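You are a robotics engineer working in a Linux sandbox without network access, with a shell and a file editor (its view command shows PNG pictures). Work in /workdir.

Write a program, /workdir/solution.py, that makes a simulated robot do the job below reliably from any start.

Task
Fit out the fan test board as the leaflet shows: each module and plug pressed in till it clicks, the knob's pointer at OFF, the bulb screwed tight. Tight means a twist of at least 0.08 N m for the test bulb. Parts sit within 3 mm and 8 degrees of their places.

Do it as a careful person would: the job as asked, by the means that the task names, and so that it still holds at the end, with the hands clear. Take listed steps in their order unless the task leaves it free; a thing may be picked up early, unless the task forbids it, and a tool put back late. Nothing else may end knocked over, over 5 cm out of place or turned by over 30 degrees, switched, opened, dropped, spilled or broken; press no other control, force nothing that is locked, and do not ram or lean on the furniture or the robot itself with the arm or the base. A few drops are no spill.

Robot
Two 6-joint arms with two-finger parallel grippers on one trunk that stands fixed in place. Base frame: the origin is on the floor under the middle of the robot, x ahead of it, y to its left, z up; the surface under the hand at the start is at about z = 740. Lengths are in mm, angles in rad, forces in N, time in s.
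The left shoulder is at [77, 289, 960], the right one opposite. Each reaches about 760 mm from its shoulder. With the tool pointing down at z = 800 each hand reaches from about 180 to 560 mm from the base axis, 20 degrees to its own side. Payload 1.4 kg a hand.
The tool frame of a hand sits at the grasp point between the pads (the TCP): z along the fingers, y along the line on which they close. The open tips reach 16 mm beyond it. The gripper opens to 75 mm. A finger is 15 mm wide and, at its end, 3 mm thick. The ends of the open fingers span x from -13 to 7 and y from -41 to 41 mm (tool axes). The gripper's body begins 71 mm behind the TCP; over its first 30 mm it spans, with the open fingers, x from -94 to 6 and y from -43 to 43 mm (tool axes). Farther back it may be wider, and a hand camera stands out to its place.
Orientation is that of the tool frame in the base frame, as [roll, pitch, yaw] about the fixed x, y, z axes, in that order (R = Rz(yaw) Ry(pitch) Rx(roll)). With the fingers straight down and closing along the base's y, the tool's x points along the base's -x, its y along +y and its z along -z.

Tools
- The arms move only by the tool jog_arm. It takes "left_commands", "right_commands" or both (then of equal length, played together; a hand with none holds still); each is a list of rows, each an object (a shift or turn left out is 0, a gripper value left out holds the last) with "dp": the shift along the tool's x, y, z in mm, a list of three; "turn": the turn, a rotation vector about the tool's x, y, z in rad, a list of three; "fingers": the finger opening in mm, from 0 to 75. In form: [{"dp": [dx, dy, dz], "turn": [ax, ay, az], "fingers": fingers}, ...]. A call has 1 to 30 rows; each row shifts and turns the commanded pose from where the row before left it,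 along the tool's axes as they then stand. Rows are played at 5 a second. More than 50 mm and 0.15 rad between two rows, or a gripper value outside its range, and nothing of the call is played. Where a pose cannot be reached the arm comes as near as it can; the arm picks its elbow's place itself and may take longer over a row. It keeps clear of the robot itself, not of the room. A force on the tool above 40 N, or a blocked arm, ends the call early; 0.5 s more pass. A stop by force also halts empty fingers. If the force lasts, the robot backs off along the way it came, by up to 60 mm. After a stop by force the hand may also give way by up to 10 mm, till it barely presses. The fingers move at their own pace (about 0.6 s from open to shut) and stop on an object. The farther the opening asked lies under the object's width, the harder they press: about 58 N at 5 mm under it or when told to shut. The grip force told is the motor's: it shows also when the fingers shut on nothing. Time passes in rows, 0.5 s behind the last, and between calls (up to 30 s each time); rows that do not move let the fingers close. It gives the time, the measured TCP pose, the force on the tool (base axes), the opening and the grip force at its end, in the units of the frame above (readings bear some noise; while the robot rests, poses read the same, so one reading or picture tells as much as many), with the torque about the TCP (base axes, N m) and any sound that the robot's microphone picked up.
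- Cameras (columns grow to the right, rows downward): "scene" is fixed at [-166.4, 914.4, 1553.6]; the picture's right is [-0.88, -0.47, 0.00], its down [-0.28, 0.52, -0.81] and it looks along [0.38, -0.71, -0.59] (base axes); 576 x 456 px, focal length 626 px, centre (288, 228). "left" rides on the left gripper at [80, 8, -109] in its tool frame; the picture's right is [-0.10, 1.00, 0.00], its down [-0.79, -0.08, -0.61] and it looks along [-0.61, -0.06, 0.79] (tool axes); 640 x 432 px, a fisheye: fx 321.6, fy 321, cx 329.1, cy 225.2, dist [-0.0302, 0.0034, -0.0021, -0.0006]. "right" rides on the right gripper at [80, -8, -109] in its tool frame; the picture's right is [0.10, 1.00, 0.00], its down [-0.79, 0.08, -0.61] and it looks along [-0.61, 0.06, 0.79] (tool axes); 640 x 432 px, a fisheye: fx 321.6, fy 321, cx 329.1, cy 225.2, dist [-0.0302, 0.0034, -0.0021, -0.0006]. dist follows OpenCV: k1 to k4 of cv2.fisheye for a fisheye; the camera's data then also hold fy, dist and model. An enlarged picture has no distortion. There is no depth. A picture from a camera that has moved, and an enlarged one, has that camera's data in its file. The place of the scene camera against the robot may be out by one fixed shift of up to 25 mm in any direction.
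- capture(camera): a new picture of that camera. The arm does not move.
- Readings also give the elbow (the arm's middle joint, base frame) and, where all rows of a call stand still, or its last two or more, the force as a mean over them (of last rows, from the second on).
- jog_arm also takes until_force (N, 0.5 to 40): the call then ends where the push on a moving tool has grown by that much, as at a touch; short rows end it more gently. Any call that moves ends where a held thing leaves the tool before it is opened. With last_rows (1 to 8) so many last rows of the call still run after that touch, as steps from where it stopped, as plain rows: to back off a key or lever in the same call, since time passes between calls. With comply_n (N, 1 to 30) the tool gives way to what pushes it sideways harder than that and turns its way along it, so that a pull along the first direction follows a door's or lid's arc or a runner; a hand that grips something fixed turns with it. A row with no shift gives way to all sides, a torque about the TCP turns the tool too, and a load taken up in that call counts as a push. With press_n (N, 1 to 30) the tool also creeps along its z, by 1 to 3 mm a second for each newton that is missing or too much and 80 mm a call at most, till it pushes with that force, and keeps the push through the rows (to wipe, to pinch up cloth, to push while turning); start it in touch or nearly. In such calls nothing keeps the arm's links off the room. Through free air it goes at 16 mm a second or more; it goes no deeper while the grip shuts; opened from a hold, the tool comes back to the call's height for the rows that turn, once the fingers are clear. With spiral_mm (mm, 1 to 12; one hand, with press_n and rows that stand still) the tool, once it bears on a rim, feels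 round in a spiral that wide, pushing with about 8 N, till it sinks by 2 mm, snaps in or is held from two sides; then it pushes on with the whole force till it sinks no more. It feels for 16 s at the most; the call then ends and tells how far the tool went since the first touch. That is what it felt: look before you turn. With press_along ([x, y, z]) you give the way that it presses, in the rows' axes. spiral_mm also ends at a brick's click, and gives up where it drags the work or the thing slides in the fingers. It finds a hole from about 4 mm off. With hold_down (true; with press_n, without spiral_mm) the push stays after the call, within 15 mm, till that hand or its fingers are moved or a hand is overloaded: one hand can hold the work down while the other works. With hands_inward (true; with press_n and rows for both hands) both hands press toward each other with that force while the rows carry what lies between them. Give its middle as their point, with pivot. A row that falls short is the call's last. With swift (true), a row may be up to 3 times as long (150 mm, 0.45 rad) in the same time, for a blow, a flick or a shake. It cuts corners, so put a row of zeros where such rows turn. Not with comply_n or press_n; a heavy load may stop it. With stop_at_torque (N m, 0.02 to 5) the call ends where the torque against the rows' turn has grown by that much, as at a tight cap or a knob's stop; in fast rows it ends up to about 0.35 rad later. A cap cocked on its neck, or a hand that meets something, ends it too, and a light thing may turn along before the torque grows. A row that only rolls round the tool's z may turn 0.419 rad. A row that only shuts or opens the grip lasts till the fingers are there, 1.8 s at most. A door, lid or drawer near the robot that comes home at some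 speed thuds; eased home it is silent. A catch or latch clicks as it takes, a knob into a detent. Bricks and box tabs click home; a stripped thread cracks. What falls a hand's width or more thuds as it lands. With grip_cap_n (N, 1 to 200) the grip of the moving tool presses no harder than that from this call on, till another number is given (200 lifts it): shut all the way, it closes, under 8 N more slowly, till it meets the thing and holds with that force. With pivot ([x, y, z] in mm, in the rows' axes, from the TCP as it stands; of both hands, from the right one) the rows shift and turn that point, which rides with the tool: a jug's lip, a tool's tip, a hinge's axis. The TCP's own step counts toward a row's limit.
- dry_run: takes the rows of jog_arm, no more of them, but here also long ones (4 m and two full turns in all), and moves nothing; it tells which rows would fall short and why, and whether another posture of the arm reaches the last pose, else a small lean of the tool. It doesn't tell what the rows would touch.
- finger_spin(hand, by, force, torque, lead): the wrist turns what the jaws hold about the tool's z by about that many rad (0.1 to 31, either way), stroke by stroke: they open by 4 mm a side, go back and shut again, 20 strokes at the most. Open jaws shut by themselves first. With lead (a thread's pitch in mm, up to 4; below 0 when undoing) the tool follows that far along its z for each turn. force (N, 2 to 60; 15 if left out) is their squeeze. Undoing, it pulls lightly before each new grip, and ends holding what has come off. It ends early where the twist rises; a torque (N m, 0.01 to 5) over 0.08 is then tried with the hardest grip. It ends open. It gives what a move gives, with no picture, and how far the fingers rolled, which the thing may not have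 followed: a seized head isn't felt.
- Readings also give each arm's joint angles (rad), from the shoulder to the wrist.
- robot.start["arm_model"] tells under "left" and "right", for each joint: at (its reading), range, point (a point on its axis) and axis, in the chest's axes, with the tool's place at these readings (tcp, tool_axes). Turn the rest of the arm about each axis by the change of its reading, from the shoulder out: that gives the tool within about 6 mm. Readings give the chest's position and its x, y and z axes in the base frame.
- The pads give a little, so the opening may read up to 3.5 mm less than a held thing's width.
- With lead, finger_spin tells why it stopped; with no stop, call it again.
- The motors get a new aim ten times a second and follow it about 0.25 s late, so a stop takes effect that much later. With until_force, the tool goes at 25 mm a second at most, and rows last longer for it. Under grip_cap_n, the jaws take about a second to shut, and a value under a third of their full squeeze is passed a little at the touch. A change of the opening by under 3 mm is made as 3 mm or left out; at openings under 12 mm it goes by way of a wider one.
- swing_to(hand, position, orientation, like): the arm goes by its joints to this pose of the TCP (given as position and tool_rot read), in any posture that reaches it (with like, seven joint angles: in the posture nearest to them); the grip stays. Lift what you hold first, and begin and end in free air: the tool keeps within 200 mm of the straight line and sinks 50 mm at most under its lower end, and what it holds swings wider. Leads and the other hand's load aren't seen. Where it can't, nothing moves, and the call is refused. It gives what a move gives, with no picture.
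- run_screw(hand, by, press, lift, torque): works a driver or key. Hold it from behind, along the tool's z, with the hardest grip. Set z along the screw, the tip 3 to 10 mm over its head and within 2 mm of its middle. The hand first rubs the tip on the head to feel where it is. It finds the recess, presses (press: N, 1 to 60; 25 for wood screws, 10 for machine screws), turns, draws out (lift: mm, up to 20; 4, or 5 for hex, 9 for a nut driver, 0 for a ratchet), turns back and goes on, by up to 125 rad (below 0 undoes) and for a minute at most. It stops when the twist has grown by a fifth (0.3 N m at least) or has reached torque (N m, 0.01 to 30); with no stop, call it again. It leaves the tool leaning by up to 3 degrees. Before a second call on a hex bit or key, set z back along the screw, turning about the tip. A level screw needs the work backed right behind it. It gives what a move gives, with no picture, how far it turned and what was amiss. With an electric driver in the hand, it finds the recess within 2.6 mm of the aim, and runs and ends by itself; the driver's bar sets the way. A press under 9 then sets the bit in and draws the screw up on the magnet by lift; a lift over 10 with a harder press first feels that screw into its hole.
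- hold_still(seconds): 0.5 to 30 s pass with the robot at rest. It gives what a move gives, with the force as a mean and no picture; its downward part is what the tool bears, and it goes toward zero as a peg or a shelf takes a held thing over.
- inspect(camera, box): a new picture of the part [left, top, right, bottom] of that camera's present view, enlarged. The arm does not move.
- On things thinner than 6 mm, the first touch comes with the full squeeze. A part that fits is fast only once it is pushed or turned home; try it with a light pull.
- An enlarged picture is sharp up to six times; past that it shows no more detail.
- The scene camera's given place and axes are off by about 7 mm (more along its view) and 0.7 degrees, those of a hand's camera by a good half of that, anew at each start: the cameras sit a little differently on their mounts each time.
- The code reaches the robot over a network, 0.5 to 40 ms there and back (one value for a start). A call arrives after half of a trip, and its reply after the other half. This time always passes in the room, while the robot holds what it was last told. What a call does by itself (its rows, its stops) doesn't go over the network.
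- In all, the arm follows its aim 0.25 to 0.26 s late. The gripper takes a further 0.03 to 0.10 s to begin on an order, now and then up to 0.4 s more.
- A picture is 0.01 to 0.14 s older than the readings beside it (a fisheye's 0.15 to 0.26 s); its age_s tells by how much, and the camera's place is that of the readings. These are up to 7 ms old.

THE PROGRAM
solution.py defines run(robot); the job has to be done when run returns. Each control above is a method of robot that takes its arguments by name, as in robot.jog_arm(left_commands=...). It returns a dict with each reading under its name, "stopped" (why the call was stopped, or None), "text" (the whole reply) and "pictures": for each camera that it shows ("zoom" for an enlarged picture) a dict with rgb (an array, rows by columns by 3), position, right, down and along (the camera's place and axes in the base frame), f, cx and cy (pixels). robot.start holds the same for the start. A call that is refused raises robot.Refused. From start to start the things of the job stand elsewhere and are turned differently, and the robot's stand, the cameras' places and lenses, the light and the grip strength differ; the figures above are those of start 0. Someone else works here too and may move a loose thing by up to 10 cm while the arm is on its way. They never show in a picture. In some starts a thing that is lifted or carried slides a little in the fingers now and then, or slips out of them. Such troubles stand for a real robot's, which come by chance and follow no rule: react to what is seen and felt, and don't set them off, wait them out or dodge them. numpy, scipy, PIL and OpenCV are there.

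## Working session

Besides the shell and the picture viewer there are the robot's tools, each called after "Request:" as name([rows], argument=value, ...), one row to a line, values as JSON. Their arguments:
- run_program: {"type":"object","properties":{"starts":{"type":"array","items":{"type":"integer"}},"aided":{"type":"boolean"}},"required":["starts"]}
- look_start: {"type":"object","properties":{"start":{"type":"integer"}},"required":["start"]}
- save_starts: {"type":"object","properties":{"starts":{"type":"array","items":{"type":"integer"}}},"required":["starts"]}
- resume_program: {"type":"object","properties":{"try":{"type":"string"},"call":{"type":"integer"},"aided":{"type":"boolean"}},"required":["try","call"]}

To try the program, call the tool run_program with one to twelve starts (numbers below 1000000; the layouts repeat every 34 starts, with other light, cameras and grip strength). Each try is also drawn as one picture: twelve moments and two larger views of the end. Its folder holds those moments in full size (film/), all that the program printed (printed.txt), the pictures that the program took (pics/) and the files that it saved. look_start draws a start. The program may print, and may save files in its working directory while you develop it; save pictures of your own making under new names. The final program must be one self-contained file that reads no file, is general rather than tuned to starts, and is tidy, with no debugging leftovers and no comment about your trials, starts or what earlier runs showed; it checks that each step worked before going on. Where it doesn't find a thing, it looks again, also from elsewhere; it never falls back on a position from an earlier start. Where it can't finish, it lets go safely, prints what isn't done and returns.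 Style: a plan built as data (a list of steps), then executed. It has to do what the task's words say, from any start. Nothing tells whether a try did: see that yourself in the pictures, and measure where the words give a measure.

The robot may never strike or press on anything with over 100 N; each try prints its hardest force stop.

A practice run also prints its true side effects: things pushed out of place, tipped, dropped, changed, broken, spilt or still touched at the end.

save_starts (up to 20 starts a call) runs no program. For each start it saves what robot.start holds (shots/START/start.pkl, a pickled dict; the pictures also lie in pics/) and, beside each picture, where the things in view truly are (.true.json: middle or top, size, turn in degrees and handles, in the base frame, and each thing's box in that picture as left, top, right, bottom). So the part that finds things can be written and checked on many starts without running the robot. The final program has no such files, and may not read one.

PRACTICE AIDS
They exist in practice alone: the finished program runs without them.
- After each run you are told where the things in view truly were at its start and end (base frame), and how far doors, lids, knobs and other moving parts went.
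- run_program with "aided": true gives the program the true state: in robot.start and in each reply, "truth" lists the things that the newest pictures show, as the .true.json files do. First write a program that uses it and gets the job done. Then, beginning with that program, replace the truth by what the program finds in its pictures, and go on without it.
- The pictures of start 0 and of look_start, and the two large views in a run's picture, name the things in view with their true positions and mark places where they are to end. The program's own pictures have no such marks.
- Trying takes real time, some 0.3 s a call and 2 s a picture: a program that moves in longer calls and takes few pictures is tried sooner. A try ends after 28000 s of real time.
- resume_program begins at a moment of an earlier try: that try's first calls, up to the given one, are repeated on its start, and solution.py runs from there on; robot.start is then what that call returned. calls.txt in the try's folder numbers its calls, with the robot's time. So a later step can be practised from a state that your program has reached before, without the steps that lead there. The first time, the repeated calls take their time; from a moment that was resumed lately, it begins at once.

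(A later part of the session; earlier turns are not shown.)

```bash
cd /workdir; cat src/40_hand.py src/45_room.py src/50_arm.py src/55_grasp.py
```

```text
# ---------------------------------------------------------------- the hand's shape

FINGER = np.array([(16, -6.5, 2.8), (5, -17, 4.6), (-5, -26, 6.8), (-21, -41, 12), (-33, -53, 17), (-48, -93, 23), (-60, -93, 23)])


def finger_shape(sign):
    """A finger with its pad in the plane y = 0; FINGER lists z, its back edge's x and its thickness."""
    rings = [at(rect(6.5 - back, thick, (6.5 + back) / 2, sign * thick / 2), z) for z, back, thick in FINGER[::-1]]
    return Shape([rings[k:k + 2] for k in range(len(rings) - 1)], spacing=20)


def finger_points():
    points = []
    for z in (16, 12, 8, 3, -3, -10, -18, -27, -37, -48, -60):
        back, thick = (np.interp(-z, -FINGER[:, 0], FINGER[:, k]) for k in (1, 2))
        points.append(grid(np.linspace(back, 6.5, 3 + int((6.5 - back) / 18)), [0, thick], [z]))
    return np.vstack(points)


FINGER_SHAPES = {sign: finger_shape(sign) for sign in (-1, 1)}
FINGER_POINTS = finger_points()
PALM = Shape([prism(rect(101, 110, -44, 0), -90, -52), lathe([(31, -200), (31, -88)], -44, 0, 8)], spacing=1e4)
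HAND_BALLS = np.array([*np.c_[grid([-82, -56, -30, -4], [-32, 0, 32], [-76]), np.full(12, 15)], (-80, 0, -98, 20),
                       *[(-44, 0, z, 31) for z in (-105, -135, -166)],
                       *[(x, 8, -119, 7) for x in range(-5, 80, 12)], (87, 8, -118, 18)], float)
LINK_RADII = np.array([42, 42, 42, 42, 45, 45, 45, 48, 55, 48, 48])


def hand_balls(T, gap, side):
    """Centres and radii of balls that cover the fingers and the hand with its camera."""
    across = np.multiply.outer(gap, [[0, 0.5, 0]])
    fingers = np.concatenate([FINGER_POINTS + across, FINGER_POINTS * [1, -1, 1] - across], -2)
    centres = np.concatenate([apply(T, fingers), apply(T, HAND_BALLS[:, :3] * [1, side, 1])], -2)
    return centres, np.r_[np.zeros(2 * len(FINGER_POINTS)), HAND_BALLS[:, 3]]


def arm_balls(model, q, gap):
    """The same for the hand and the whole arm."""
    T, points, axes = chain(model.side, q + model.errors[:6] + sag(model.side, q))
    hand, radii = hand_balls(T, gap, model.side)
    shoulder, elbow, wrist, neck = (points[..., k, :] for k in (1, 2, 3, 4))
    links = [neck + model.side * s * axes[..., 4, :] for s in (45, 72)] + [(neck + wrist) / 2]
    links += [wrist + s / 5 * (elbow - wrist) for s in range(6)] + [elbow + s * (shoulder - elbow) for s in (0.3, 0.6)]
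    return apply(model.base, np.concatenate([hand, np.stack(links, -2)], -2)), np.r_[radii, LINK_RADII]


def finger_covers(T, gap, margin):
    fingers = [Thing("finger", T @ shift(y=sign * gap / 2), shape) for sign, shape in FINGER_SHAPES.items()]
    return [(thing, margin) for thing in [Thing("palm", T, PALM), *fingers]]


# ---------------------------------------------------------------- what is in the way

def block(x, y, z):
    return Shape([prism(rect(x[1] - x[0], y[1] - y[0], sum(x) / 2, sum(y) / 2), *z)], spacing=1e4)


BEAM = Thing("beam", np.eye(4), block((-200, 142), (-520, 520), (700, 893)), 10)
LEAFLET = Shape([[np.c_[np.full(3, x), [(150, 0), (340, 0), (315, 252)]] for x in (-208, 212)]], spacing=1e4)
NEIGHBOURS = [((-900, -428), (-200, 140), (0, 60)), ((-900, -445), (140, 380), (0, 260)), ((-430, -366), (-82, -4), (0, 40)),
              ((-423, -359), (48, 112), (0, 47)), ((-405, -377), (66, 94), (0, 142)), ((-400, -357), (-155, -129), (0, 20))]
TABLE_LOW, TABLE_HIGH = np.array([-420, -255]), np.array([520, 380])


def furniture(board):
    """The work place that the board is screwed to, with the next work place to its left."""
    bench = board @ shift(z=TABLE - PLATE)
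    return [BEAM, Thing("table", bench, block((-1000, 560), (-262, 420), (-50, 0))),
            Thing("wall", bench, block((TABLE_HIGH[0], 900), (-1000, 600), (-50, 900)), 2),
            Thing("leaflet", bench, LEAFLET, 4), Thing("board", board, BOARD_BOX),
            Thing("brackets", bench, block((-162, 178), (-12, 12), (0, 7))),
            *[Thing("neighbour", bench, block(*box), 3) for box in NEIGHBOURS]]


def clearance(centres, radii, things, far=40.0):
    """For each set of balls, how near it comes to the things; far at the most."""
    flat = centres.reshape(-1, 3)
    radii = np.broadcast_to(radii, centres.shape[:-1]).ravel()
    gaps = np.full(len(flat), far)
    for thing in things:
        shape = thing.shape
        index = np.flatnonzero(norm(flat - thing.middle) < shape.radius + radii + far + thing.pad)
        local = apply(inv(thing.pose), flat[index])
        rough = norm(np.maximum(abs(local - shape.centre) - (shape.high - shape.centre), 0)) - radii[index] - thing.pad
        near = rough < gaps[index]
        if near.any():
            index = index[near]
            fine = shape.distance(local[near]) - radii[index] - thing.pad
            gaps[index] = np.minimum(gaps[index], np.where(rough[near] > -radii[index] - thing.pad, np.maximum(fine, rough[near]), fine))
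    return gaps.reshape(centres.shape[:-1]).min(-1)


def apart(centres, radii, other_centres, other_radii):
    """For each set of balls, how near it comes to another set; only every few of the fingers' points count."""
    mine, theirs = ((r > 0) | (np.arange(len(r)) % 7 == 0) for r in (radii, other_radii))
    distances = cdist(centres[..., mine, :].reshape(-1, 3), other_centres[theirs]) - np.maximum(other_radii[theirs], 8)
    return (distances.min(1).reshape(*centres.shape[:-2], -1) - np.maximum(radii[mine], 8)).min(-1)


# ---------------------------------------------------------------- moving an arm

JOINT_DRAG = np.radians([0.42, 0.62, 0.3, 1.1, 1.1, 0.9])
LOAD_DRAG = np.radians([0, 0.105, 0.13, 0.2, 0.2, 0])
LOAD_DROOP = np.radians([0, 0.028, 0.035, 0, 0, 0])
JOINT_STICK = np.radians([0.1, 0.2, 0.15, 0.05, 0.02, 0.02])
JOINT_LAG = np.array([0.06, 0.06, 0.06, 0.15, 0.15, 0.15])
JOINT_SPRING = np.array([80, 80, 80, 10, 10, 10])
ROW_TIME = 0.2


class Trouble(Exception):
    """A step didn't go as it should."""


class Arm:
    """One arm with its hand and camera. Poses are true ones, joint angles are as they read."""

    def __init__(self, robot, hand):
        self.robot, self.hand, self.side = robot, hand, SIDES[hand]
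        self.model = Calibration(self.side)
        self.lens, self.white = robot.start["pictures"][hand], np.ones(3)
        self.q = self.command = self.read(robot.start)
        self.play, self.more_drag, self.more_droop = np.zeros((3, 6))
        self.gap, self.reply = robot.start[hand + "_grip_width"], robot.start
        self.part, self.held, self.source, self.heard = None, np.eye(4), np.eye(4), []

    def read(self, reply):
        """The joint angles that agree best with the joint and the tool readings."""
        q = np.delete(np.array(reply[self.hand + "_joint angles"], float), 2)
        told = frame(Rotation.from_euler("xyz", reply[self.hand + "_tool_rot"]).as_matrix(), reply[self.hand + "_position"])
        weights = np.array([3.3] * 3 + [1100] * 3)
        J = jacobian(self.side, q) * weights[:, None]
        return q + np.linalg.solve(J.T @ J + np.eye(6) * 1700 ** 2, J.T @ (offset(chain(self.side, q)[0], told) * weights))

    def note(self, reply, commands=()):
        """Takes in a reply, and follows the gears' play through the commands that led to it."""
        q = self.read(reply)
        for command in commands:
            dragged = np.clip(self.q, command - self.drag(q) * 1.5, command + self.drag(q) * 1.5)
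            self.q, self.play = dragged, np.clip(self.play - (dragged - self.q) / GEAR_PLAY, -1, 1)
        self.q, self.play = q, np.clip(self.play - (q - self.q) / GEAR_PLAY, -1, 1)
        self.gap, self.reply = reply[self.hand + "_grip_width"], reply
        if reply.get("heard"):
            self.heard.append(reply["heard"])
        if self.part:
            self.part.pose = self.tool @ self.held

    @property
    def tool(self):
        return self.model.tool(self.q, self.play)

    def drag(self, q):
        """How far each joint trails its command."""
        return JOINT_DRAG + LOAD_DRAG * abs(load(self.side, q)) + self.more_drag

    def holding(self, q):
        """The command under which the joints rest at q with no pull either way."""
        weight = 8e-9 * self.part.shape.volume if self.part else 0
        return q - LOAD_DROOP * load(self.side, q) - self.more_droop + weight * jacobian(self.side, q, (0, 0, 20))[..., 2, :] / JOINT_SPRING

    def reach(self, T):
        q = self.model.joints(T)
        if np.isnan(q).any():
            raise Trouble("out of reach")
        return q

    def send(self, commands, fingers=None, **options):
        """Plays joint commands, a row each, or more where a row would be too long."""
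        commands = np.array([self.command, *commands])
        poses = chain(self.side, commands)[0]
        steps = twist_of(inv(poses[:-1]) @ poses[1:])
        counts = 1 + np.maximum(norm(steps[:, :3]) / 45, norm(steps[:, 3:]) / 0.135).astype(int)
        commands = np.vstack([np.linspace(a, b, n + 1)[1:] for a, b, n in zip(commands, commands[1:], counts)])
        for batch in np.array_split(commands, math.ceil(len(commands) / 30)):
            poses = chain(self.side, np.vstack([self.command, batch]))[0]
            rows = [{"dp": step[:3].tolist(), "turn": step[3:].tolist()} for step in twist_of(inv(poses[:-1]) @ poses[1:])]
            if fingers is not None:
                rows[0]["fingers"] = float(fingers)
            self.note(self.robot.jog_arm(**{self.hand + "_commands": rows}, **options), batch)
            self.command, stopped = batch[-1], self.reply["stopped"]
            if stopped:
                self.anchor(self.holding(self.q))
                raise Trouble(f"the {self.hand} arm was stopped: {stopped}")

    def anchor(self, command):
        """Sets the robot's commanded pose, which rows only shift and turn, to a known one near by."""
        self.command, T = command, chain(self.side, command)[0]
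        with suppress(self.robot.Refused):
            self.note(self.robot.swing_to(hand=self.hand, position=T[:3, 3].tolist(), like=np.insert(command, 2, 0).tolist(),
                                          orientation=Rotation.from_matrix(T[:3, :3]).as_euler("xyz").tolist()))

    def follow(self, path, speed, fingers=None):
        """Runs along joint angles that are given closely, leading the joints by their friction and lag."""
        poses = chain(self.side, path)[0]
        steps = twist_of(inv(poses[:-1]) @ poses[1:])
        length = np.r_[0, np.cumsum(np.max([norm(steps[:, :3]), 330 * norm(steps[:, 3:]), 260 * abs(np.diff(path, axis=0)).max(1)], 0))]
        count = 3 + int(length[-1] / (speed * ROW_TIME))
        strides = np.minimum(np.minimum(np.arange(count), np.arange(count)[::-1]) + 0.7, 3)
        marks = np.r_[0, np.cumsum(strides)] / strides.sum() * length[-1]
        path = np.array([np.interp(marks, length, column) for column in path.T]).T
        rate = np.diff(path, axis=0) / ROW_TIME
        way = np.tanh(np.diff(path, axis=0) / strides[:, None] * strides.sum() / math.radians(0.2))
        commands = self.holding(path[1:]) + way * self.drag(path[1:])
        commands[:-1] += (rate[:-1] + rate[1:]) / 2 * JOINT_LAG
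        self.send([*commands, commands[-1], self.holding(path[-1])], fingers)
        if speed > 35:
            self.learn(way[-1] * (abs(way[-1]) > 0.9), path[-1], 0.2)

    def glide(self, goal, speed=60.0, fingers=None):
        """Moves the tool straight to the pose goal."""
        self.follow(self.reach(between(self.tool, goal, np.linspace(0, 1, 12))), speed, fingers)

    def learn(self, way, goal, rate):
        """Takes a shortfall in free air as a sign of more friction, or of a pull against that way."""
        short = rate / 2 * np.clip(way * (goal - self.q), -0.006, 0.006)
        self.more_drag = np.clip(self.more_drag + short, -0.3 * JOINT_DRAG - 0.002, 0.4 * JOINT_DRAG + 0.002)
        self.more_droop = np.clip(self.more_droop - way * short, -0.005, 0.005)

    def nudge(self, step, boldness):
        """Turns the joints by small angles against their friction."""
        way, before = np.sign(step) * (abs(step) > math.radians(0.04)), self.q
        kick = self.holding(before) + way * (abs(step) + self.drag(before) + JOINT_STICK + boldness)
        self.send([kick, kick, kick, self.holding(before + step)])
        self.learn(way * [1, 0, 0, 1, 1, 1], before + step, 0.4)
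        return (way * (self.q - before) < np.minimum(0.3 * abs(step), 0.002)) & (way != 0)

    def pushing(self, T, point, force, torque=(0, 0, 0)):
        """The command under which the tool, held at the pose T, presses with a force (N) through a point of its frame."""
        q = self.reach(T)
        effort = np.r_[np.divide(force, 1000), torque] @ jacobian(self.side, q + self.model.errors[:6], point)
        return self.holding(q) + effort * (1 / JOINT_SPRING + GEAR_GIVE)

    def settle(self, goal, held=np.eye(4), mm=(0.7, 0.7, 1.2), degrees=(1, 1, 0.8), tries=6):
        """Nudges the arm till the frame held, given in the tool's, is at goal within mm and degrees along the base's axes."""
        weights, boldness = 1 / np.r_[mm, np.radians(degrees)], np.zeros(6)
        for attempt in range(tries + 1):
            off = offset(self.tool @ held, goal) * weights
            if abs(off).max() < 1 or attempt == tries:
                return abs(off).max()
            J = jacobian(self.side, self.q + self.model.errors[:6], held[:3, 3]) * weights[:, None]
            for joints in ([3, 4, 5], [0, 3, 4, 5], [1, 3, 4, 5], [2, 3, 4, 5], [0, 1, 3, 4, 5], range(6)):
                step = np.zeros(6)
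                step[joints] = np.linalg.solve(J[:, joints].T @ J[:, joints] + np.eye(len(joints)) * 30 ** 2, J[:, joints].T @ off)
                if abs(off - J @ step).max() < 0.7:
                    break
            step += np.sign(step) * GEAR_PLAY * (1 + np.sign(step) * self.play) * (abs(step) > math.radians(0.03))
            boldness = (boldness + np.maximum(JOINT_STICK, 0.0015)) * self.nudge(step, boldness)

    def grip(self, opening):
        self.send([self.command], opening)

    def shoot(self, points):
        """An enlarged picture that takes in the points, as far as the camera sees them."""
        c = apply(inv(self.tool @ self.model.mount), points)
        aside = np.minimum(np.arctan2(norm(c[:, :2]), c[:, 2]), 0.8)
        uv = unit(c[:, :2]) * (aside * self.lens["f"])[:, None] + [self.lens["cx"], self.lens["cy"]]
        size = np.array(self.lens["rgb"].shape[1::-1])
        low = np.clip(uv.min(0), 0, size - 40)
        box = np.r_[low, np.clip(uv.max(0), low + 40, size)].round().astype(int)
        picture = self.robot.inspect(camera=self.hand, box=box.tolist())["pictures"]["zoom"]
        return View(picture, self.tool @ self.model.mount, finger_covers(self.tool, self.gap, 1.0), self.white)


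def lazy_route(nodes, passable):
    """The shortest way from the first node to the second, trying only the links that it would take."""
    cost, tried = cdist(nodes * [1.6, 1.6, 1.2, 1, 1, 1], nodes * [1.6, 1.6, 1.2, 1, 1, 1]) + 0.5, set()
    for _ in range(150):
        before = dijkstra(cost, indices=1, return_predecessors=True)[1]
        if before[0] < 0:
            break
        way = [0]
        while way[-1] != 1:
            way.append(before[way[-1]])
        for a, b in zip(way, way[1:]):
            if (a, b) not in tried and not passable(nodes[a], nodes[b]):
                cost[a, b] = cost[b, a] = 0
                break
            tried.add((a, b))
        else:
            return way
    return None


# ---------------------------------------------------------------- ways to hold a part

Grasps = namedtuple("Grasps", "tools widths costs")
CAP_HOLDS = [(23.6, 5), (25.2, 5), (13, 4)]

# For each kind: the (height, finger depth) pairs at which it may be held, the firmest first, and the y of its side faces.
HOLDS = {"bulb holder": ([(37, 7), (37, 5), (21.5, 3)], 0), "bulb": ([(49.5, 8), (49.5, 5)], 0),
         "fuse carrier": ([(24, 6), (24, 2.5)], 0), "knob": ([(11.5, 7), (12, 4)], 0),
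         "capacitor": ([(41, 6), (41, 3.5), (33, 5)], 0), "neon tester": ([(28, 7), (28, 3.5)], 0),
         "three-pin plug": ([(29, 7), (29, 4)], -6)}


@cache
def grasps(kind):
    """Tool poses in the part's frame, by the bearing of the fingers' line (rows), with widths and costs."""
    shape, (holds, side_y) = SHAPES[kind], HOLDS.get(kind, (CAP_HOLDS, 0))
    count = 24 if kind in ROUND or kind == "bulb holder" else 4
    bearing, tilt, choice = grid(np.arange(count) * 2 * np.pi / count, np.radians(np.arange(-172.5, 181, 7.5)), range(len(holds))).T
    height, depth = np.array(holds)[choice.astype(int)].T
    across = rz(bearing)[..., 1]
    line = np.arange(-45, 45.1, 0.5)
    centres = np.c_[np.zeros_like(height), side_y * across[:, 0] ** 2, height]
    lines = {tuple(key) for key in np.c_[centres, across]}
    spans = {key: line[shape.distance(key[:3] + np.outer(line, key[3:])) < 0.05][[0, -1]] for key in lines}
    low, high = np.array([spans[tuple(key)] for key in np.c_[centres, across]]).T
    tools = pointing(centres + across * (low + high)[:, None] / 2, bearing, tilt) @ shift(z=depth - 16)
    free = clearance(*hand_balls(tools, high - low + 5, 1), [Thing(kind, np.eye(4))], 3) > 0
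    useful = (abs(tilt) < 1.2) | (np.round(np.degrees(tilt) / 7.5) % 2 == 0)
    costs = np.where(free & useful & (high - low < 62), 0.12 * choice + 0.5 * (depth < 4), np.inf)
    return Grasps(tools.reshape(count, -1, 4, 4), (high - low).reshape(count, -1), costs.reshape(count, -1))


def steady(part):
    """Poses over the origin in which a part may be set down for a new grip."""
    if part.kind == "capacitor":
        lying = rests("capacitor")[1]
        roll = heading(lying[2, :2]) - heading(part.pose[2, :2])
        return lying @ frame(rz(roll + np.radians([0, -30, 30])))
    poses = np.array(rests(part.kind))
    upright = (poses[:, 2, 2] > 0.99) & (part.kind not in ("fuse carrier", "neon tester"))
    sideways = (abs(poses[:, 2, 2]) < 0.35) & (part.kind != "bulb") & (part.pose[2, 2] < 0.9 or not upright.any())
    return poses[upright | sideways]
```

```bash
cd /workdir; cat src/60_cell.py src/65_plan.py src/70_sight.py src/75_hands.py
```

```text
# ---------------------------------------------------------------- both arms in the room

SIGHT = unit(np.array([-0.3, 0, 0.95]))


class Cell:
    """The two arms, what they hold and what stands round them."""

    def __init__(self, robot):
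        self.arms = [Arm(robot, hand) for hand in SIDES]
        self.board, self.fixed, self.parts, self.fitted = np.eye(4), [], [], []
        self.last_seen = None
        self.rng = np.random.default_rng(0)

    def other(self, arm):
        return self.arms[arm is self.arms[0]]

    def forget(self, part):
        self.parts.remove(part)
        self.last_seen = part.middle

    def balls(self, arm, q, gap=None):
        centres, radii = arm_balls(arm.model, q, arm.gap if gap is None else gap)
        if arm.part:
            corners = arm.part.shape.corners[::1 + len(arm.part.shape.corners) // 40]
            centres = np.concatenate([centres, apply(arm.model.tool(q) @ arm.held, corners)], -2)
            radii = np.r_[radii, np.zeros(len(corners))]
        return centres, radii

    def room(self, arm, q, gap=None):
        """How near the arm comes to anything, at each of the joint angles q."""
        balls, other = self.balls(arm, q, gap), self.other(arm)
        return np.minimum(clearance(*balls, [t for t in self.fixed + self.parts if t is not arm.part]),
                          apart(*balls, *self.balls(other, other.q)) - 12)

    def travel(self, arm, goal, fingers=None):
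        """Takes the arm to the joint angles goal, on a way that keeps clear of everything."""
        gap = arm.gap if fingers is None else max(fingers, arm.gap)
        ends = np.array([arm.q, goal])
        tight, tools = self.room(arm, ends, gap), arm.model.tool(ends)

        def passable(growth, a, b):
            q = np.linspace(a, b, 3 + int(abs(b - a).max() / 0.035))
            away = cdist(arm.model.tool(q)[:, :3, 3], tools[:, :3, 3]) + 150 * cdist(q, ends)
            return (self.room(arm, q, gap) > np.minimum((tight - 1 + growth * away).min(1), 22)).all()

        lifts = np.array([shift(z=up) @ T @ shift(z=-back) for T in tools for up, back in grid([0, 30, 70, 120, 180], [0, 50])[1:]])
        hubs = arm.model.joints(pointing(self.rng.uniform([250, -150, 950], [480, 330, 1060], (40, 3)) * [1, arm.side, 1],
                                         self.rng.uniform(-1.5, 1.5, 40), self.rng.uniform(0, 0.7, 40)))
        nodes = np.vstack([arm.model.joints(lifts), hubs, ends + [0.2, 0, 0, 0, 0, 0]])
        nodes = nodes[np.isfinite(nodes).all(1)]
        nodes = np.vstack([ends, nodes[self.room(arm, nodes, gap) > min(8, *tight)]])
        way = next(filter(None, (lazy_route(nodes, partial(passable, growth)) for growth in (0.12, 0.05, 0))), None)
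        if way is None:
            raise Trouble("no clear way")
        for node in nodes[way[1:]]:
            arm.follow(np.linspace(arm.q, node, 12), 180, fingers)

    def park(self, arm):
        home = np.radians([-7 * (arm.side > 0), -14, 107, 76, 90, 0])
        if abs(arm.q - home).max() > 0.05:
            self.travel(arm, home)
            arm.anchor(arm.command)

    def outlooks(self, arm, target, distances):
        """Joint angles, clear of everything, from which the arm's camera sees the target past the fingers."""
        yaw, tilt, distance = grid(np.radians(np.arange(-165, 180, 15)), np.radians(np.arange(-30, 61, 10)), distances).T
        q = arm.model.joints(pointing(target, yaw, tilt) @ frame(p=-np.outer(distance, SIGHT) - arm.model.mount[:3, 3]))
        q = q[q[:, 2] > 0.65]
        return q[self.room(arm, q) > 25]


# ---------------------------------------------------------------- choosing grips

Seat = namedtuple("Seat", "pose depth")
Move = namedtuple("Move", "cost arm grip width goal seated")
REGRIP = 3.0


def grip_costs(cell, arm, part, tools, widths, rise, seated, slack=0.0):
    """How awkward it is for the arm to come straight down from rise mm above to each of the tool poses."""
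    costs = np.full(tools.shape[:-2], np.inf)
    lean, roll = np.arccos(np.clip(-tools[..., 2, 2], -1, 1)), abs(tools[..., 2, 1])
    index = np.nonzero((lean < 1.25 + 0.05 * slack) & (roll < 0.36) & np.isfinite(widths))
    q, above = arm.model.joints(np.array([tools[index], shift(z=rise) @ tools[index]]))
    spare = np.minimum(np.minimum(q, above) - JOINT_LOW, JOINT_HIGH - np.maximum(q, above))
    good = spare.min(1) > 0.04 - 0.012 * slack
    index, q, spare = tuple(k[good] for k in index), q[good], spare[good]
    things = [t for t in cell.fixed + cell.parts if t is not part]
    for chunk in np.array_split(np.arange(len(q)), 1 + len(q) // 1500):
        where = tuple(k[chunk] for k in index)
        centres, radii = arm_balls(arm.model, q[chunk], np.broadcast_to(widths, costs.shape)[where] + (4 if seated else 8))
        fingers = clearance(centres[:, radii == 0], 0, things, 8)
        sideways = clearance(centres[:, radii == 0] + 5 * UP, 0, things, 8)
        body = clearance(centres[:, radii > 0], radii[radii > 0], things, 20)
        cost = (0.9 * lean[where] ** 2 + 4 * roll[where] ** 2 + 0.6 * np.exp(-spare[chunk] / 0.15).sum(1)
                + 1.5 * np.exp(-sideways / 2.5) + 1.2 * np.exp(-body / 7))
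        costs[where] = np.where((fingers + slack > 1.5) & (body + slack > 3), cost, np.inf)
    return costs


def free_spots(cell, part, count=7):
    """Places on the table, spread out, with room for a part and the fingers."""
    places = apply(cell.board, at(grid(np.arange(-300, 301, 15), np.arange(-225, 60, 15)), TABLE - PLATE + 16))
    others = [t for t in cell.fixed + cell.parts if t is not part and t.kind != "table"]
    room = clearance(places[:, None], part.shape.radius, others, 45)
    merit = np.where(room > 6, room - 0.25 * np.maximum(340 - places[:, 0], 0) - 0.06 * abs(places[:, 1]), -np.inf)
    chosen = []
    while len(chosen) < count and np.isfinite(merit.max()):
        chosen.append(places[merit.argmax()] * [1, 1, 0] + TABLE * UP)
        merit[norm(places[:, :2] - chosen[-1][:2]) < 70] = -np.inf
    return np.array(chosen)


def next_move(cell, part, seat, shunned=()):
    """The best way to take a part to its seat, or else to a place from which it can be taken there."""
    tools, widths, costs = grasps(part.kind)
    count, order = len(tools), LOOKS[part.kind][1] or len(tools)
    widths = np.where(np.isfinite(costs), widths, np.inf)
    picks, ends, twins = [], [], []
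    for arm in cell.arms:
        picks.append(costs + grip_costs(cell, arm, part, part.pose @ tools, widths, 45, False))
        for other, grip in shunned:
            picks[-1] += (other is arm) * 2 * np.exp(-norm(twist_of(inv(grip) @ tools)[..., 3:]) / 0.3)
        direct = grip_costs(cell, arm, part, seat.pose @ tools, widths, seat.depth + 22, True)
        alike = np.array([np.roll(direct, -k * count // order, 0) for k in range(order)])
        ends.append(alike.min(0))
        twins.append(alike.argmin(0))
    picks, ends = np.array(picks), np.array(ends)
    a, *g = best = np.unravel_index(np.argmin(picks + ends), picks.shape)
    g = tuple(g)
    move = Move((picks + ends)[best], cell.arms[a], tools[g], widths[g], seat.pose @ frame(rz(twins[a][g] * 2 * np.pi / order)), True)
    if move.cost < REGRIP + 1.2 or np.isinf(picks).all():
        return move
    yaws = rz(np.arange(12) * np.pi / 6)
    places = np.array([frame(yaws, spot) @ rest for spot in free_spots(cell, part) for rest in steady(part)]).reshape(-1, 4, 4)
    for hops in (1, 2):
        used = np.isfinite(picks) | np.isfinite(ends) if hops == 1 else np.isfinite([costs, costs]) & (costs < 0.1)
        used |= np.isfinite(picks) | np.isfinite(ends)
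        there = np.full((len(places),) + picks.shape, np.inf, np.float32)
        for a, arm in enumerate(cell.arms):
            there[:, a, used[a]] = grip_costs(cell, arm, part, places[:, None] @ tools[used[a]], widths[used[a]], 45, False)
        onward = ends
        for _ in range(hops):
            left = (there + costs + onward).min((1, 2, 3)) + REGRIP
            totals = there + left[:, None, None, None]
            onward = np.minimum(ends, totals.min(0))
        p, a, *g = best = np.unravel_index(np.argmin(totals + picks), totals.shape)
        if (totals + picks)[best] < move.cost:
            move = Move((totals + picks)[best], cell.arms[a], tools[tuple(g)], widths[tuple(g)], places[p], False)
        if np.isfinite(move.cost):
            break
    return move


# The leaflet's order: each part's kind, its place on the board, how high its foot ends above the plate, and how deep it goes in.
Step = namedtuple("Step", "kind x y z depth")
PLAN = [Step("bulb holder", -104, 35, -16, 16), Step("capacitor socket", -24, 35, -16, 16),
        Step("two-pin socket", 52, 35, -16, 16), Step("three-pin socket", 116, 35, -16, 16),
        Step("main switch", -116, -35, -16, 16), Step("fuse base", -80, -35, -16, 16), Step("pilot lamp", -44, -35, -16, 16),
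        Step("rocker switch", -4, -35, -16, 16), Step("rocker switch", 27, -35, -16, 16), Step("rocker switch", 58, -35, -16, 16),
        Step("fan regulator", 116, -35, -16, 16),
        Step("bulb", -104, 35, 14, 16),
        Step("fuse carrier", -80, -35, -2, 13), Step("knob", 116, -35, 11.5, 10.5),
        Step("capacitor", -43, 35, -1, 12), Step("capacitor", -5, 35, -1, 12),
        Step("neon tester", 52, 35, -5.2, 16.2), Step("three-pin plug", 116, 35, -5.3, 16.3)]


# ---------------------------------------------------------------- looking closely

def look(cell, arm, points):
    """A view of the points that knows what may hide them."""
    view, other = arm.shoot(points), cell.other(arm)
    view.covers = ([(t, 0.4) for t in cell.parts] + finger_covers(other.tool, other.gap, 3)
                   + [(t, -3.5) for t in cell.fixed if t.kind == "board" or t.kind in RACKS])
    return view


def surroundings(part, margin):
    return part.middle + grid([-1, 1], [-1, 1], [-1, 1]) * (0.6 * part.shape.radius + margin)


def register(cell, view):
    """Moves a view to where the board and its modules show it to be, and gives that motion."""
    A = adjoint(inv(view.camera) @ cell.board)
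    modules = [t for t in cell.fitted if t.kind not in LOOSE]
    fit = fit_shape([view], BOARD, cell.board, A.T @ stiffness(1.5, 0.3) @ A, 3.5, most=900, riders=modules)
    motion = cell.board @ inv(fit.pose) if fit.score > 0.35 else np.eye(4)
    trace("reg %.2f" % fit.score, deg6(offset(view.camera, motion @ view.camera)))  #dev
    view.move(motion)
    return motion


def locate(cell, arm, part):
    """Measures a part that lies under the hand; one that isn't there is forgotten."""
    view = look(cell, arm, surroundings(part, 22))
    fit = fit_shape([view], part.shape, part.pose, level_prior(part.shape, part.pose, (5, 5, 1.2), (3, 3, 8)), 7, but=part)
    if fit.score < 0.6:
        pose = slide(view, part.shape, part.pose[None], 18)[1][0]
        fit = max(fit, fit_shape([view], part.shape, pose, level_prior(part.shape, pose, (4, 4, 1.2), (3, 3, 12)), 5, but=part),
                  key=lambda fit: fit.score)
    trace("locate %.2f shown %.2f" % (fit.score, fit.shown), deg6(offset(part.pose, fit.pose)))  #dev
    if fit.score < 0.45:
        cell.forget(part)
        raise Trouble(f"the {part.kind} isn't where it was")
    part.pose = best_turn([view], part.kind, fit.pose, level_prior(part.shape, fit.pose, (3, 3, 1), (3, 3, 8)), part).pose


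def fit_held(arm, views, tool, turns):
    """Measures where the part sits in the fingers, which may have let it slide; with turns, also how it is turned."""
    part = arm.part
    A = adjoint(shift(z=-11) @ arm.held)
    spread = np.linalg.inv(A.T @ stiffness((3, 0.8, 3), (1.2, 5, 1.2)) @ A)
    spread[5, 5] += 0.03 * (part.kind in ROUND)
    prior = np.linalg.inv(spread)
    fit = fit_shape(views, part.shape, tool @ arm.held, prior, 3.5, but=part)
    if fit.score < 0.58:
        slips = [shift(x, 0, z + 11) @ frame(ry(a)) @ shift(z=-11) for x, z, a in grid([-6, 0, 6], [0, 7], [-0.25, 0, 0.25])]
        fit = max([fit] + [fit_shape(views, part.shape, tool @ slip @ arm.held, prior, 5, but=part, most=120) for slip in slips],
                  key=lambda fit: fit.score)
    if turns:
        fit = best_turn(views, part.kind, fit.pose, prior, part)
    trace("held %.2f shown %.2f" % (fit.score, fit.shown), deg6(offset(arm.held, inv(tool) @ fit.pose)))  #dev
    if fit.score < 0.4:
        raise Trouble(f"the {part.kind} isn't seen in the fingers")
    arm.held, part.pose = inv(tool) @ fit.pose, fit.pose


def sight(cell, arm, watching):
    """Measures the held part against the board, and gives its pose in the frame of the tool as that reads."""
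    part = arm.part
    views = [look(cell, eye, surroundings(part, 45)) for eye in [arm, cell.other(arm)][:1 + watching]]
    tool = register(cell, views[0]) @ arm.tool
    part.pose = tool @ arm.held
    if watching:
        register(cell, views[1])
    fit_held(arm, views, tool, watching)
    return inv(arm.tool) @ part.pose


def watch(cell, arm):
    """Sets the other hand's camera where it sees the held part's foot from another side, if it can."""
    watcher, part = cell.other(arm), arm.part
    foot = part.shape.corners[part.shape.corners[:, 2] < 0.1]
    foot = apply(part.pose, foot[::1 + len(foot) // 8] - UP)
    target = foot.mean(0)
    q = cell.outlooks(watcher, target, [190, 260, 340])
    eyes = (watcher.model.tool(q) @ watcher.model.mount)[:, :3, 3]
    covers = finger_covers(arm.tool, arm.gap, 3) + [(t, 0.4) for t in cell.parts]
    centres, radii = cell.balls(arm, arm.q)
    rays, own = unit(eyes - target), unit(apply(arm.tool, arm.model.mount[:3, 3]) - target)
    merit = norm(np.cross(rays, own)) - norm(eyes - target) / 400 - 0.4 * abs(rays[:, 2] - 0.4) - 0.1 * abs(q - watcher.q).max(1)
    for k, eye in enumerate(eyes):
        free = (cdist(np.linspace(target, eye, 12), centres[radii > 0]) - radii[radii > 0]).min() > 5
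        merit[k] += 2 * free * unhidden(np.vstack([foot, foot - 14 * UP * (part.pose[2, 3] > PLATE + 26)]), eye, covers).mean()
    for k in np.argsort(-merit)[:3]:
        with suppress(Trouble):
            cell.travel(watcher, q[k], 0)
            trace("watch %.2f" % merit[k], rays[k], own, norm(eyes[k] - target))  #dev
            return True
    return False


# ---------------------------------------------------------------- taking, laying down and pressing in

def opening(cell, arm, part, tool, width):
    """The opening at which the fingers have most room between a part and its neighbours."""
    gaps = np.minimum(width + np.arange(4, 17, 2), 75)
    centres, radii = hand_balls(np.repeat(tool[None], len(gaps), 0), gaps, arm.side)
    room = clearance(centres[:, radii == 0] + 4 * UP, 0, [t for t in cell.fixed + cell.parts if t is not part], 9)
    return gaps[np.minimum(room, (gaps - width) / 2).argmax()]


def approach(cell, part, plan):
    """Hovers over a part and measures it, till the move that plan makes for it suits where it lies."""
    for _ in range(4):
        move, before = plan(part), part.pose
        if np.isinf(move.cost):
            raise Trouble(f"no way to take the {part.kind}")
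        arm, tool = move.arm, part.pose @ move.grip
        trace(part.kind, arm.hand, "cost %.1f" % move.cost, desc(tool), ">", desc(move.goal @ move.grip), move.seated)  #dev
        cell.park(cell.other(arm))
        cell.travel(arm, arm.reach(shift(z=45) @ tool), opening(cell, arm, part, tool, move.width))
        locate(cell, arm, part)
        change = offset(tool, part.pose @ move.grip)
        if norm(change[:3]) < 7 and norm(change[3:]) < 0.1:
            return move
    raise Trouble(f"the {part.kind} can't be made out")


def pick(cell, part, move):
    """Grips the part under the hand, lifts it and measures how it sits."""
    arm, tool = move.arm, part.pose @ move.grip
    room = (arm.gap - move.width) / 2
    above = shift(z=min(part.shape.radius, 16)) @ tool
    arm.glide(above)
    arm.settle(above, mm=(0.3 * room, 0.3 * room, 4), degrees=(2, 2, 2), tries=3)
    arm.glide(tool, 35)
    arm.settle(tool, mm=(1.3, 1.3, 1), degrees=(2.5, 2.5, 2.5), tries=3)
    trace("at grip", deg6(offset(tool, arm.tool)), arm.gap, move.width)  #dev
    arm.grip(max(move.width - 12, 0))
    if not -5 < arm.gap - move.width < 2.5:
        arm.grip(min(move.width + 2 * room, 75))
        raise Trouble(f"the fingers missed the {part.kind}")
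    arm.part, arm.held, arm.source = part, inv(arm.tool) @ part.pose, part.pose
    arm.glide(shift(z=45) @ arm.tool)
    fit_held(arm, [look(cell, arm, surroundings(part, 15))], arm.tool, False)


def release(cell, arm):
    part, arm.part = arm.part, None
    arm.grip(min(opening(cell, arm, part, arm.tool, arm.gap + 1.5), arm.gap + 11))


def withdraw(cell, arm):
    """Lifts the hand, as nearly straight up as it can reach."""
    ways = [shift(z=up) @ arm.tool @ shift(z=-back) for up, back in ((45, 0), (32, 0), (22, 15), (10, 30), (0, 35))]
    arm.glide(next((way for way in ways if np.isfinite(arm.model.joints(way)).all()), arm.tool))


def put_down(cell, arm, goal):
    """Sets the held part down at the pose goal and lets go."""
    part = arm.part
    cell.travel(arm, arm.reach(shift(z=30) @ goal @ inv(arm.held)))
    fit_held(arm, [look(cell, arm, surroundings(part, 15))], arm.tool, False)
    arm.glide(shift(z=6) @ goal @ inv(arm.held))
    arm.settle(shift(z=6) @ goal, arm.held, mm=(2.5, 2.5, 3), degrees=(1, 1, 3), tries=2)
    for _ in range(3):
        height = part.pose[2, 3]
        arm.glide(shift(z=goal[2, 3] - 4 - height) @ arm.tool, 30)
        if height - part.pose[2, 3] < 1.5 or part.pose[2, 3] < goal[2, 3] + 0.3:
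            break
    trace("put", deg6(offset(goal, part.pose)))  #dev
    pose = shift(*(part.pose - goal)[:2, 3]) @ goal
    release(cell, arm)
    part.pose = pose
    withdraw(cell, arm)


def seat_for(cell, arm, seat):
    """Of the part's poses in its seat that look alike, the one that best suits the grip that it is in."""
    goals = seat.pose @ frame(rz(np.linspace(0, 2 * np.pi, LOOKS[arm.part.kind][1] or 24, endpoint=False)))
    tools = goals @ inv(arm.held)
    costs = grip_costs(cell, arm, arm.part, tools, np.full(len(goals), arm.gap), seat.depth + 20, True, slack=2.5)
    if np.isinf(costs).all():
        raise Trouble(f"the {arm.part.kind} can't be seated in this grip")
    return goals[np.argmin(costs + 0.2 * norm(turn_of(tools[:, :3, :3] @ arm.tool[:3, :3].T)))]


def press(arm, pose, aim, force, rows=2):
    """Leans on the held part, which is at pose, straight down with force N."""
    command = arm.pushing(pose @ inv(aim), aim[:3, 3], -force * UP)
    arm.send([*np.linspace(arm.command, command, rows + 1)[1:], command])


def enter(cell, arm, seat):
    """Lines the held part up over its seat and starts it in; gives its goal and its pose in the tool's frame."""
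    part, watching, misses = arm.part, False, 0
    for _ in range(24):
        goal = seat_for(cell, arm, seat)
        high, low = (shift(z=seat.depth + gap) @ goal for gap in (20, 3))
        off = offset(part.pose, high)
        if norm(off[:2]) > 15 or norm(off[3:]) > 0.2:
            cell.park(cell.other(arm))
            cell.travel(arm, arm.reach(high @ inv(arm.held)))
            watching = False
        if not watching and (part.kind == "capacitor" or misses > 1):
            watching = watch(cell, arm)
        aim = sight(cell, arm, watching)
        off = offset(part.pose, low)
        trace("seen", deg6(-off))  #dev
        if norm(off[:2]) > 15 or norm(off[3:]) > 0.2:
            continue
        if norm(off[:2]) > 5 or norm(off[3:]) > 0.08:
            arm.glide(shift(z=max(-off[2], 3)) @ low @ inv(aim), 40)
        if norm(off[:3]) > 4 or norm(off[3:]) > 0.05:
            arm.glide(low @ inv(aim), 40)
        worst = arm.settle(low, aim, mm=(0.35, 0.35, 1.8), degrees=(1.5, 1.5, 0.6), tries=4)
        trace("settled %.1f" % worst, deg6(offset(low, arm.tool @ aim)))  #dev
        if norm(off[:2]) > 1.5 or abs(off[2]) > 3.5 or worst > 2:
            continue
        gap = (arm.tool @ aim - goal)[2, 3] - seat.depth
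        arm.glide(shift(z=-gap - 5) @ arm.tool, 30)
        trace("landed", deg6(offset(goal, arm.tool @ aim)) - seat.depth * np.eye(6)[2])  #dev
        if (arm.tool @ aim - goal)[2, 3] > seat.depth - 3:
            press(arm, shift(z=-2) @ arm.tool @ aim, aim, 6)
            trace("leaned", deg6(offset(goal, arm.tool @ aim)) - seat.depth * np.eye(6)[2])  #dev
        if (arm.tool @ aim - goal)[2, 3] < seat.depth - 3:
            return goal, aim
        misses += 1
        arm.send([arm.holding(arm.q)])
        arm.glide(shift(z=6) @ arm.tool, 35)
        if misses == 6:
            break
    raise Trouble(f"the {part.kind} won't enter")


def insert(cell, arm, seat):
    """Presses the held part into its seat till it clicks, lets go and checks that it is home."""
    part = arm.part
    goal, aim = enter(cell, arm, seat)
    arm.heard.clear()
    arm.glide(goal @ inv(aim), 35)
    for force in (8, 14, 20, 25, 30, 34):
        press(arm, goal, aim, force)
        trace("F", force, deg6(offset(goal, arm.tool @ aim)), arm.reply[arm.hand + "_wrist_force"], arm.heard)  #dev
        if arm.heard:
            break
    press(arm, goal, aim, 0, 3)
    sight(cell, arm, False)
    trace("home", deg6(offset(goal, part.pose)), arm.heard)  #dev
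    release(cell, arm)
    part.pose = goal
    cell.fitted.append(part)
    cell.park(cell.other(arm))
    withdraw(cell, arm)
```

```bash
cd /workdir; cat src/47_find.py; cat dev/t_log.py dev/t_x3.py; cat build.sh snap.sh
```

```text
# ---------------------------------------------------------------- finding parts in pictures

def level_prior(shape, pose, mm, degrees):
    """Information on a shape's pose whose middle is known to so many mm and degrees along the base's axes."""
    A = adjoint(frame(pose[:3, :3]) @ frame(p=-shape.centre))
    return A.T @ stiffness(mm, degrees) @ A


def ridges(view, k):
    """How much of an edge lies near each pixel of a level, for eight directions, with a border of 64 pixels."""
    if k not in view.maps:
        gx, gy = (cv2.Sobel(view.level(k), cv2.CV_32F, *axes, scale=1 / 8) for axes in ((1, 0), (0, 1)))
        a, b = (gx * gx - gy * gy).sum(2), 2 * (gx * gy).sum(2)
        power = np.hypot(a, b) + 1e-6
        sharp = power / (power + (0.022 * (view.level(k)[..., 0] + 14)) ** 2) * np.sqrt(power / cv2.dilate(power, np.ones((5, 5))))
        maps = []
        for angle in np.arange(8) * np.pi / 4:
            ridge = cv2.dilate(sharp * np.maximum((a * math.cos(angle) + b * math.sin(angle)) / power, 0) ** 2, np.ones((3, 3)))
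            maps.append(np.pad(cv2.GaussianBlur(ridge, (0, 0), 0.8) - 0.5 * cv2.blur(ridge, (19, 19)), 64))
        view.maps[k] = np.float32(maps)
    return view.maps[k]


def tints(view):
    """Hue and brightness against the table near by, at half the size."""
    if "tints" not in view.maps:
        rgb = cv2.pyrDown(view.rgb.astype(np.float32)) / view.white + 1
        bright = rgb.mean(2, keepdims=True)
        wood = np.exp(-np.square((rgb / bright - TABLE_HUE) / 0.05).sum(2, keepdims=True)) + 1e-4
        coarse = cv2.GaussianBlur(cv2.resize(np.dstack([bright * wood, wood]), (40, 40), interpolation=cv2.INTER_AREA), (0, 0), 5)
        light = cv2.resize(coarse[..., 0] / coarse[..., 1], rgb.shape[1::-1])
        view.maps["tints"] = np.float32(np.dstack([rgb / bright, np.log(bright[..., 0] / light)]))
    return view.maps["tints"]


@cache
def core(shape):
    """Points well inside a shape."""
    points = grid(*np.linspace(shape.low, shape.high, 11).T)
    points = points[shape.distance(points) < -3.5]
    return points[np.linspace(0, len(points) - 1, 40).astype(int)]


def colour_match(view, kind, pose):
    """From 0 to 1, how well the picture has the kind's colour where the part would be."""
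    uv = np.clip(view.pixels(apply(pose, core(SHAPES[kind]))), 0, view.size - 1).astype(int) // 2
    seen, colour = tints(view)[uv[:, 1], uv[:, 0]], np.array(LOOKS[kind][0])
    hue = colour[:3] - 1
    share = np.clip((seen[:, :3] - 1) @ hue / (hue @ hue), 0.65, 1.4)
    astray = norm(seen[:, :3] - 1 - share[:, None] * hue) / (0.055 + 0.13 * norm(hue))
    lighter = seen[:, 3] - math.log(colour[3])
    dark = np.where(lighter > 0, lighter / (0.22 if colour[3] > 0.85 else 0.4), lighter / (0.3 if colour[3] > 0.85 else 0.9))
    return np.sort(np.exp(-0.5 * (astray ** 2 + dark ** 2)))[16:].mean()


@cache
def outline(shape, direction):
    """A few edge samples that show from a direction."""
    index = shape.seen_from(shape.centre + 350 * unit(np.array(direction, float)))[0]
    total = np.cumsum(shape.weights[index])
    return index[np.searchsorted(total, (np.arange(64) + 0.5) / 64 * total[-1])]


def slide(view, shape, poses, reach):
    """Shifts each pose, level and by up to reach mm, to where its edges lie best; gives the scores and the poses."""
    middles = apply(poses, shape.centre)
    scale = view.f / norm(middles[0] - view.eye)
    k = int(np.clip(round(math.log2(scale / 0.85)), 0, 3))
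    index = np.array([outline(shape, tuple(d)) for d in np.rint(4 * unit(apply(inv(poses), view.eye) - shape.centre)).tolist()])
    uv, ahead = (view.pixels(apply(poses, shape.points[index] + s * shape.tangents[index])) / 2 ** k for s in (0, 1))
    maps = ridges(view, k)
    height, width = maps.shape[1:]
    span = min(int(reach * scale / 2 ** k), 30)
    offsets = grid(*[np.arange(-span, span + 1, 2)] * 2).astype(int)
    cells = np.clip(np.rint(uv) + 64, 31, [width - 32, height - 32]).astype(int)
    slants = (np.rint(heading(ahead - uv) / (np.pi / 8)).astype(int) + 4) % 8
    scores = maps.take(((slants * height + cells[..., 1]) * width + cells[..., 0])[..., None] + offsets @ [1, width]).mean(1)
    moved = view.ground(view.pixels(middles) + offsets[scores.argmax(1)] * 2 ** k, middles[:, 2:])
    return scores.max(1), frame(p=moved - middles) @ poses


def lies(kind, usual):
    """The ways in which a part may lie: the usual ones, or all of them."""
    poses = rests(kind)
    if kind == "capacitor":
        poses = [*poses, *[shift(z=20) @ frame(ry(a)) @ frame(p=-SHAPES[kind].centre) for a in (0.85, 2.2)]]
    return poses[:2 if kind in ("bulb", "capacitor", "fuse carrier") else 1] if usual else poses


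def guesses(view, kinds, uv, floor, usual):
    """The kinds and poses that may explain what shows round a pixel, the likeliest first."""
    found = []
    for kind in kinds:
        shape = SHAPES[kind]
        for rest in lies(kind, usual):
            upright = abs(rest[2, 2]) > 0.99
            count = 1 if upright and not LOOKS[kind][1] else 26 // (LOOKS[kind][1] if upright else 1)
            place = view.ground(uv, floor + apply(rest, shape.centre)[2]) * [1, 1, 0] + floor * UP
            scores, poses = slide(view, shape, frame(rz(np.arange(count) * np.pi / 13), place) @ rest, 0.8 * shape.radius + 3)
            pose = poses[scores.argmax()]
            found.append((scores.max() * (0.25 + colour_match(view, kind, pose)), kind, pose))
    return sorted(found, key=lambda guess: -guess[0])


def best_turn(views, kind, pose, prior, but=None):
    """The best fit among the turns of a part about its own axis that look nearly alike."""
    count = {"knob": 12, "capacitor": 6, "bulb": 1}.get(kind, 2 if LOOKS[kind][1] == 1 else 1)
    turns = frame(rz(np.arange(count) * 2 * np.pi / max(LOOKS[kind][1], 1) / count))
    return max((fit_shape(views, SHAPES[kind], pose @ T, adjoint(T).T @ prior @ adjoint(T), 2.5, but=but) for T in turns),
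               key=lambda fit: fit.score)


def recognise(view, kinds, uv, floor=TABLE, usual=True):
    """The merit, kind and pose of the part that shows round a pixel."""
    best = (0, None, None)
    ranked = guesses(view, kinds, uv, floor, usual)[:4]
    for rank, kind, pose in ranked:
        if rank > max(0.2, 0.62 * ranked[0][0]):
            shape = SHAPES[kind]
            fit = fit_shape([view], shape, pose, level_prior(shape, pose, (5, 5, 1.5), (4, 4, 12)), 4.5, most=120)
            merit = fit.score * (0.35 + 0.65 * colour_match(view, kind, fit.pose)) * min(1, fit.shown + 0.35)
            best = max(best, (merit * (shape.radius / 30) ** 0.15, kind, fit.pose), key=lambda entry: entry[0])
    return best


def paint(mask, view, shape, pose):
    corners = apply(pose, shape.corners)
    if len(corners) <= 8:
        corners = np.linspace(corners[:, None], corners, 12).reshape(-1, 3)
    corners = corners[apply(inv(view.camera), corners)[:, 2] > 15]
    if len(corners) > 2:
        cv2.fillConvexPoly(mask, cv2.convexHull(np.int32(view.pixels(corners) / 2)), 1)


def spots(view, explained):
    """Pixels round which there are edges that none of the explained things account for."""
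    mask = np.zeros(view.level(1).shape[:2], np.uint8)
    for thing in explained:
        paint(mask, view, thing.shape, thing.pose)
    edges = np.maximum(ridges(view, 1).max(0)[64:-64, 64:-64] - 0.3, 0) * (1 - cv2.dilate(mask, np.ones((7, 7))))
    size = view.f / (view.eye[2] - TABLE) / 2
    density = cv2.GaussianBlur(edges, (0, 0), 11 * size)
    peaks = (density == cv2.dilate(density, np.ones((int(16 * size) | 1,) * 2))) & (density > 0.025)
    return np.argwhere(peaks)[:, ::-1] * 2.0


def find_parts(views, wanted, board, known, usual=True):
    """Looks in the views for the wanted kinds, among all that the known things don't account for."""
    found, wanted = [], list(wanted)
    solid = [t for t in known if t.kind not in ("table", "wall", "beam")]
    hidden = [t for t in solid if t.kind not in RACKS and (usual or t.kind != "board")]
    seeds = []
    for view in views:
        view.covers = [(t, -1.0) for t in solid]
        for uv in spots(view, [t for t, _ in view.hand] + hidden):
            place = view.ground(uv, TABLE + 15)
            on_table = apply(inv(board), place)[:2]
            if (on_table > TABLE_LOW - 25).all() and (on_table < TABLE_HIGH + 10).all():
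                seeds.append((unit(view.eye - place)[2] * min(1, np.minimum(uv, view.size - uv).min() / 70), view, uv))
    seeds.sort(key=lambda seed: -seed[0])
    results = {}
    for least in (0.62, 0.52, 0.42):
        for n, (_, view, uv) in enumerate(seeds):
            if not wanted or any(t.shape.hides(apply(inv(t.pose), view.ground(uv[None], TABLE)), apply(inv(t.pose), view.eye), 3)[0] for t in found):
                continue
            if n not in results or results[n][0] > 0.3:
                floors = [TABLE] + [PLATE + 8] * (not usual and BOARD_BOX.distance(apply(inv(board), view.ground(uv[None], PLATE)))[0] < 25)
                results[n] = max((recognise(view, sorted(set(wanted)), uv, floor, usual) for floor in floors), key=lambda entry: entry[0])
            merit, kind, pose = results[n]
            if merit > least and clearance(apply(pose, core(SHAPES[kind])), 0, [t for t in solid + found if t.kind not in RACKS]) > -1:
                found.append(Thing(kind, best_turn([view], kind, pose, level_prior(SHAPES[kind], pose, 2, (6, 6, 12))).pose))
                found[-1].merit = merit
                wanted.remove(kind)
                for other in views:
                    other.covers.append((found[-1], 0.5))
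    return found


def find_racks(views, board):
    """The two racks to the right of the board."""
    racks = []
    for kind, (place, shape) in RACKS.items():
        guess = board @ shift(*place, TABLE - PLATE)
        fits = []
        for view in sorted(views, key=lambda view: -view.edges(shape, guess, 40)[1] - unit(view.eye - guess[:3, 3])[2])[:3]:
            scores, poses = slide(view, shape, guess @ frame(rz(np.radians(np.arange(-9, 10, 1.5)))), 30)
            pose = poses[scores.argmax()]
            fits.append(fit_shape([view], shape, pose, stiffness((5, 5, 0.7), (0.5, 0.5, 3)), 4))
        fit = max(fits, key=lambda fit: fit.score * fit.shown)
        racks.append(Thing(kind, fit.pose, shape) if fit.score > 0.45 else Thing(kind, guess, shape, 15))
    return racks




import pickle,time,os
np.set_printoptions(precision=2,suppress=True,linewidth=170)
LOG={'shots':[],'calls':[],'notes':[]}
def show6(T): return np.r_[T[:3,3],np.degrees(turn_of(T[:3,:3]))]
def deg6(x): return np.r_[x[:3],np.degrees(x[3:])]
_shoot=Arm.shoot;_note=Arm.note;TAG=[''];NOW=[0]
def trace(*a): print('%4.0f'%NOW[0],*a,flush=True)
def desc(T):
    z=T[:3,2];return '%d@%d%s'%(np.degrees(np.arccos(min(1,-z[2]))),np.degrees(heading(z)) if z[2]>-.999 else np.degrees(heading(-T[:3,0])),'h' if T[2,0]>.05 else '')
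def shoot(arm,pts):
    v=_shoot(arm,pts);LOG['shots'].append(dict(hand=arm.hand,q=arm.q,play=arm.play,gap=arm.gap,tag=TAG[0],f=v.f,cx=v.middle[0]+.5,cy=v.middle[1]+.5,time=NOW[0],call=len(LOG['calls']),view=v,
        parts=[(t.kind,t.pose) for t in CELL[0].parts] if CELL else [],part=CELL[0].parts.index(arm.part) if arm.part else None));return v
CELL=[]
def note(arm,reply,commands=()):
    _note(arm,reply,commands);NOW[0]=reply['time_s']
    LOG['calls'].append(dict(hand=arm.hand,tag=TAG[0],cmd=np.array(commands),q=arm.q,play=arm.play,reply={k:v for k,v in reply.items() if k not in('pictures','truth')}))
Arm.shoot=shoot;Arm.note=note
def cached(robot):
    import glob
    for f in glob.glob('/workdir/tmp/found*.pkl'):
        k=f.split('found')[1][:-4]
        if os.getcwd().endswith('start'+k): break
    b,R,F,E,A=pickle.load(open(f,'rb'));c=Cell(robot);c.board=b;CELL.append(c)
    for a in c.arms:a.model=Calibration(a.side,E[a.hand])
    c.fixed=furniture(b)+[Thing(n,p,RACKS[n][1]) for n,p in R];c.parts=[Thing(n,p) for n,p in F];LOG['errors']=E;LOG['board']=b
    return c
def run(robot):
    try: main(robot)
    finally:
        for s in LOG['shots']: s['camera']=s.pop('view').camera
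        pickle.dump(LOG,open('log.pkl','wb'));print('cpu',time.process_time())


def main(robot):
    cell=cached(robot)
    for a in cell.arms: a.anchor(a.holding(a.q))
    for n,step in enumerate(PLAN):
        if step.kind=='bulb': continue
        seat=Seat(cell.board@shift(step.x,step.y,step.z),step.depth);trace('=====',n,step.kind)
        try:
            for hop in range(4):
                part=min((p for p in cell.parts if p.kind==step.kind and p not in cell.fitted),key=lambda p:norm(p.middle-[380,0,750]))
                move=approach(cell,part,lambda p:next_move(cell,p,seat));pick(cell,part,move)
                if move.seated: insert(cell,move.arm,seat);break
                put_down(cell,move.arm,move.goal)
        except Trouble as e:
            trace('TROUBLE',e)
            for a in cell.arms:
                if a.part:
                    withdraw(cell,a)
                    try: put_down(cell,a,a.source)
                    except Trouble as e: trace('TROUBLE',e);return
            if n<11: return
    for a in cell.arms: cell.park(a)
    trace('done',len(cell.fitted))
#!/bin/sh
cd /workdir; cat src/[0-9]*.py "$@" > solution.py; python3 -m py_compile solution.py
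#!/bin/sh
cd /workdir; d=snap/$(date +%d_%H%M)_$1; mkdir -p $d; cp -r src $d/; cp solution.py $d/
```

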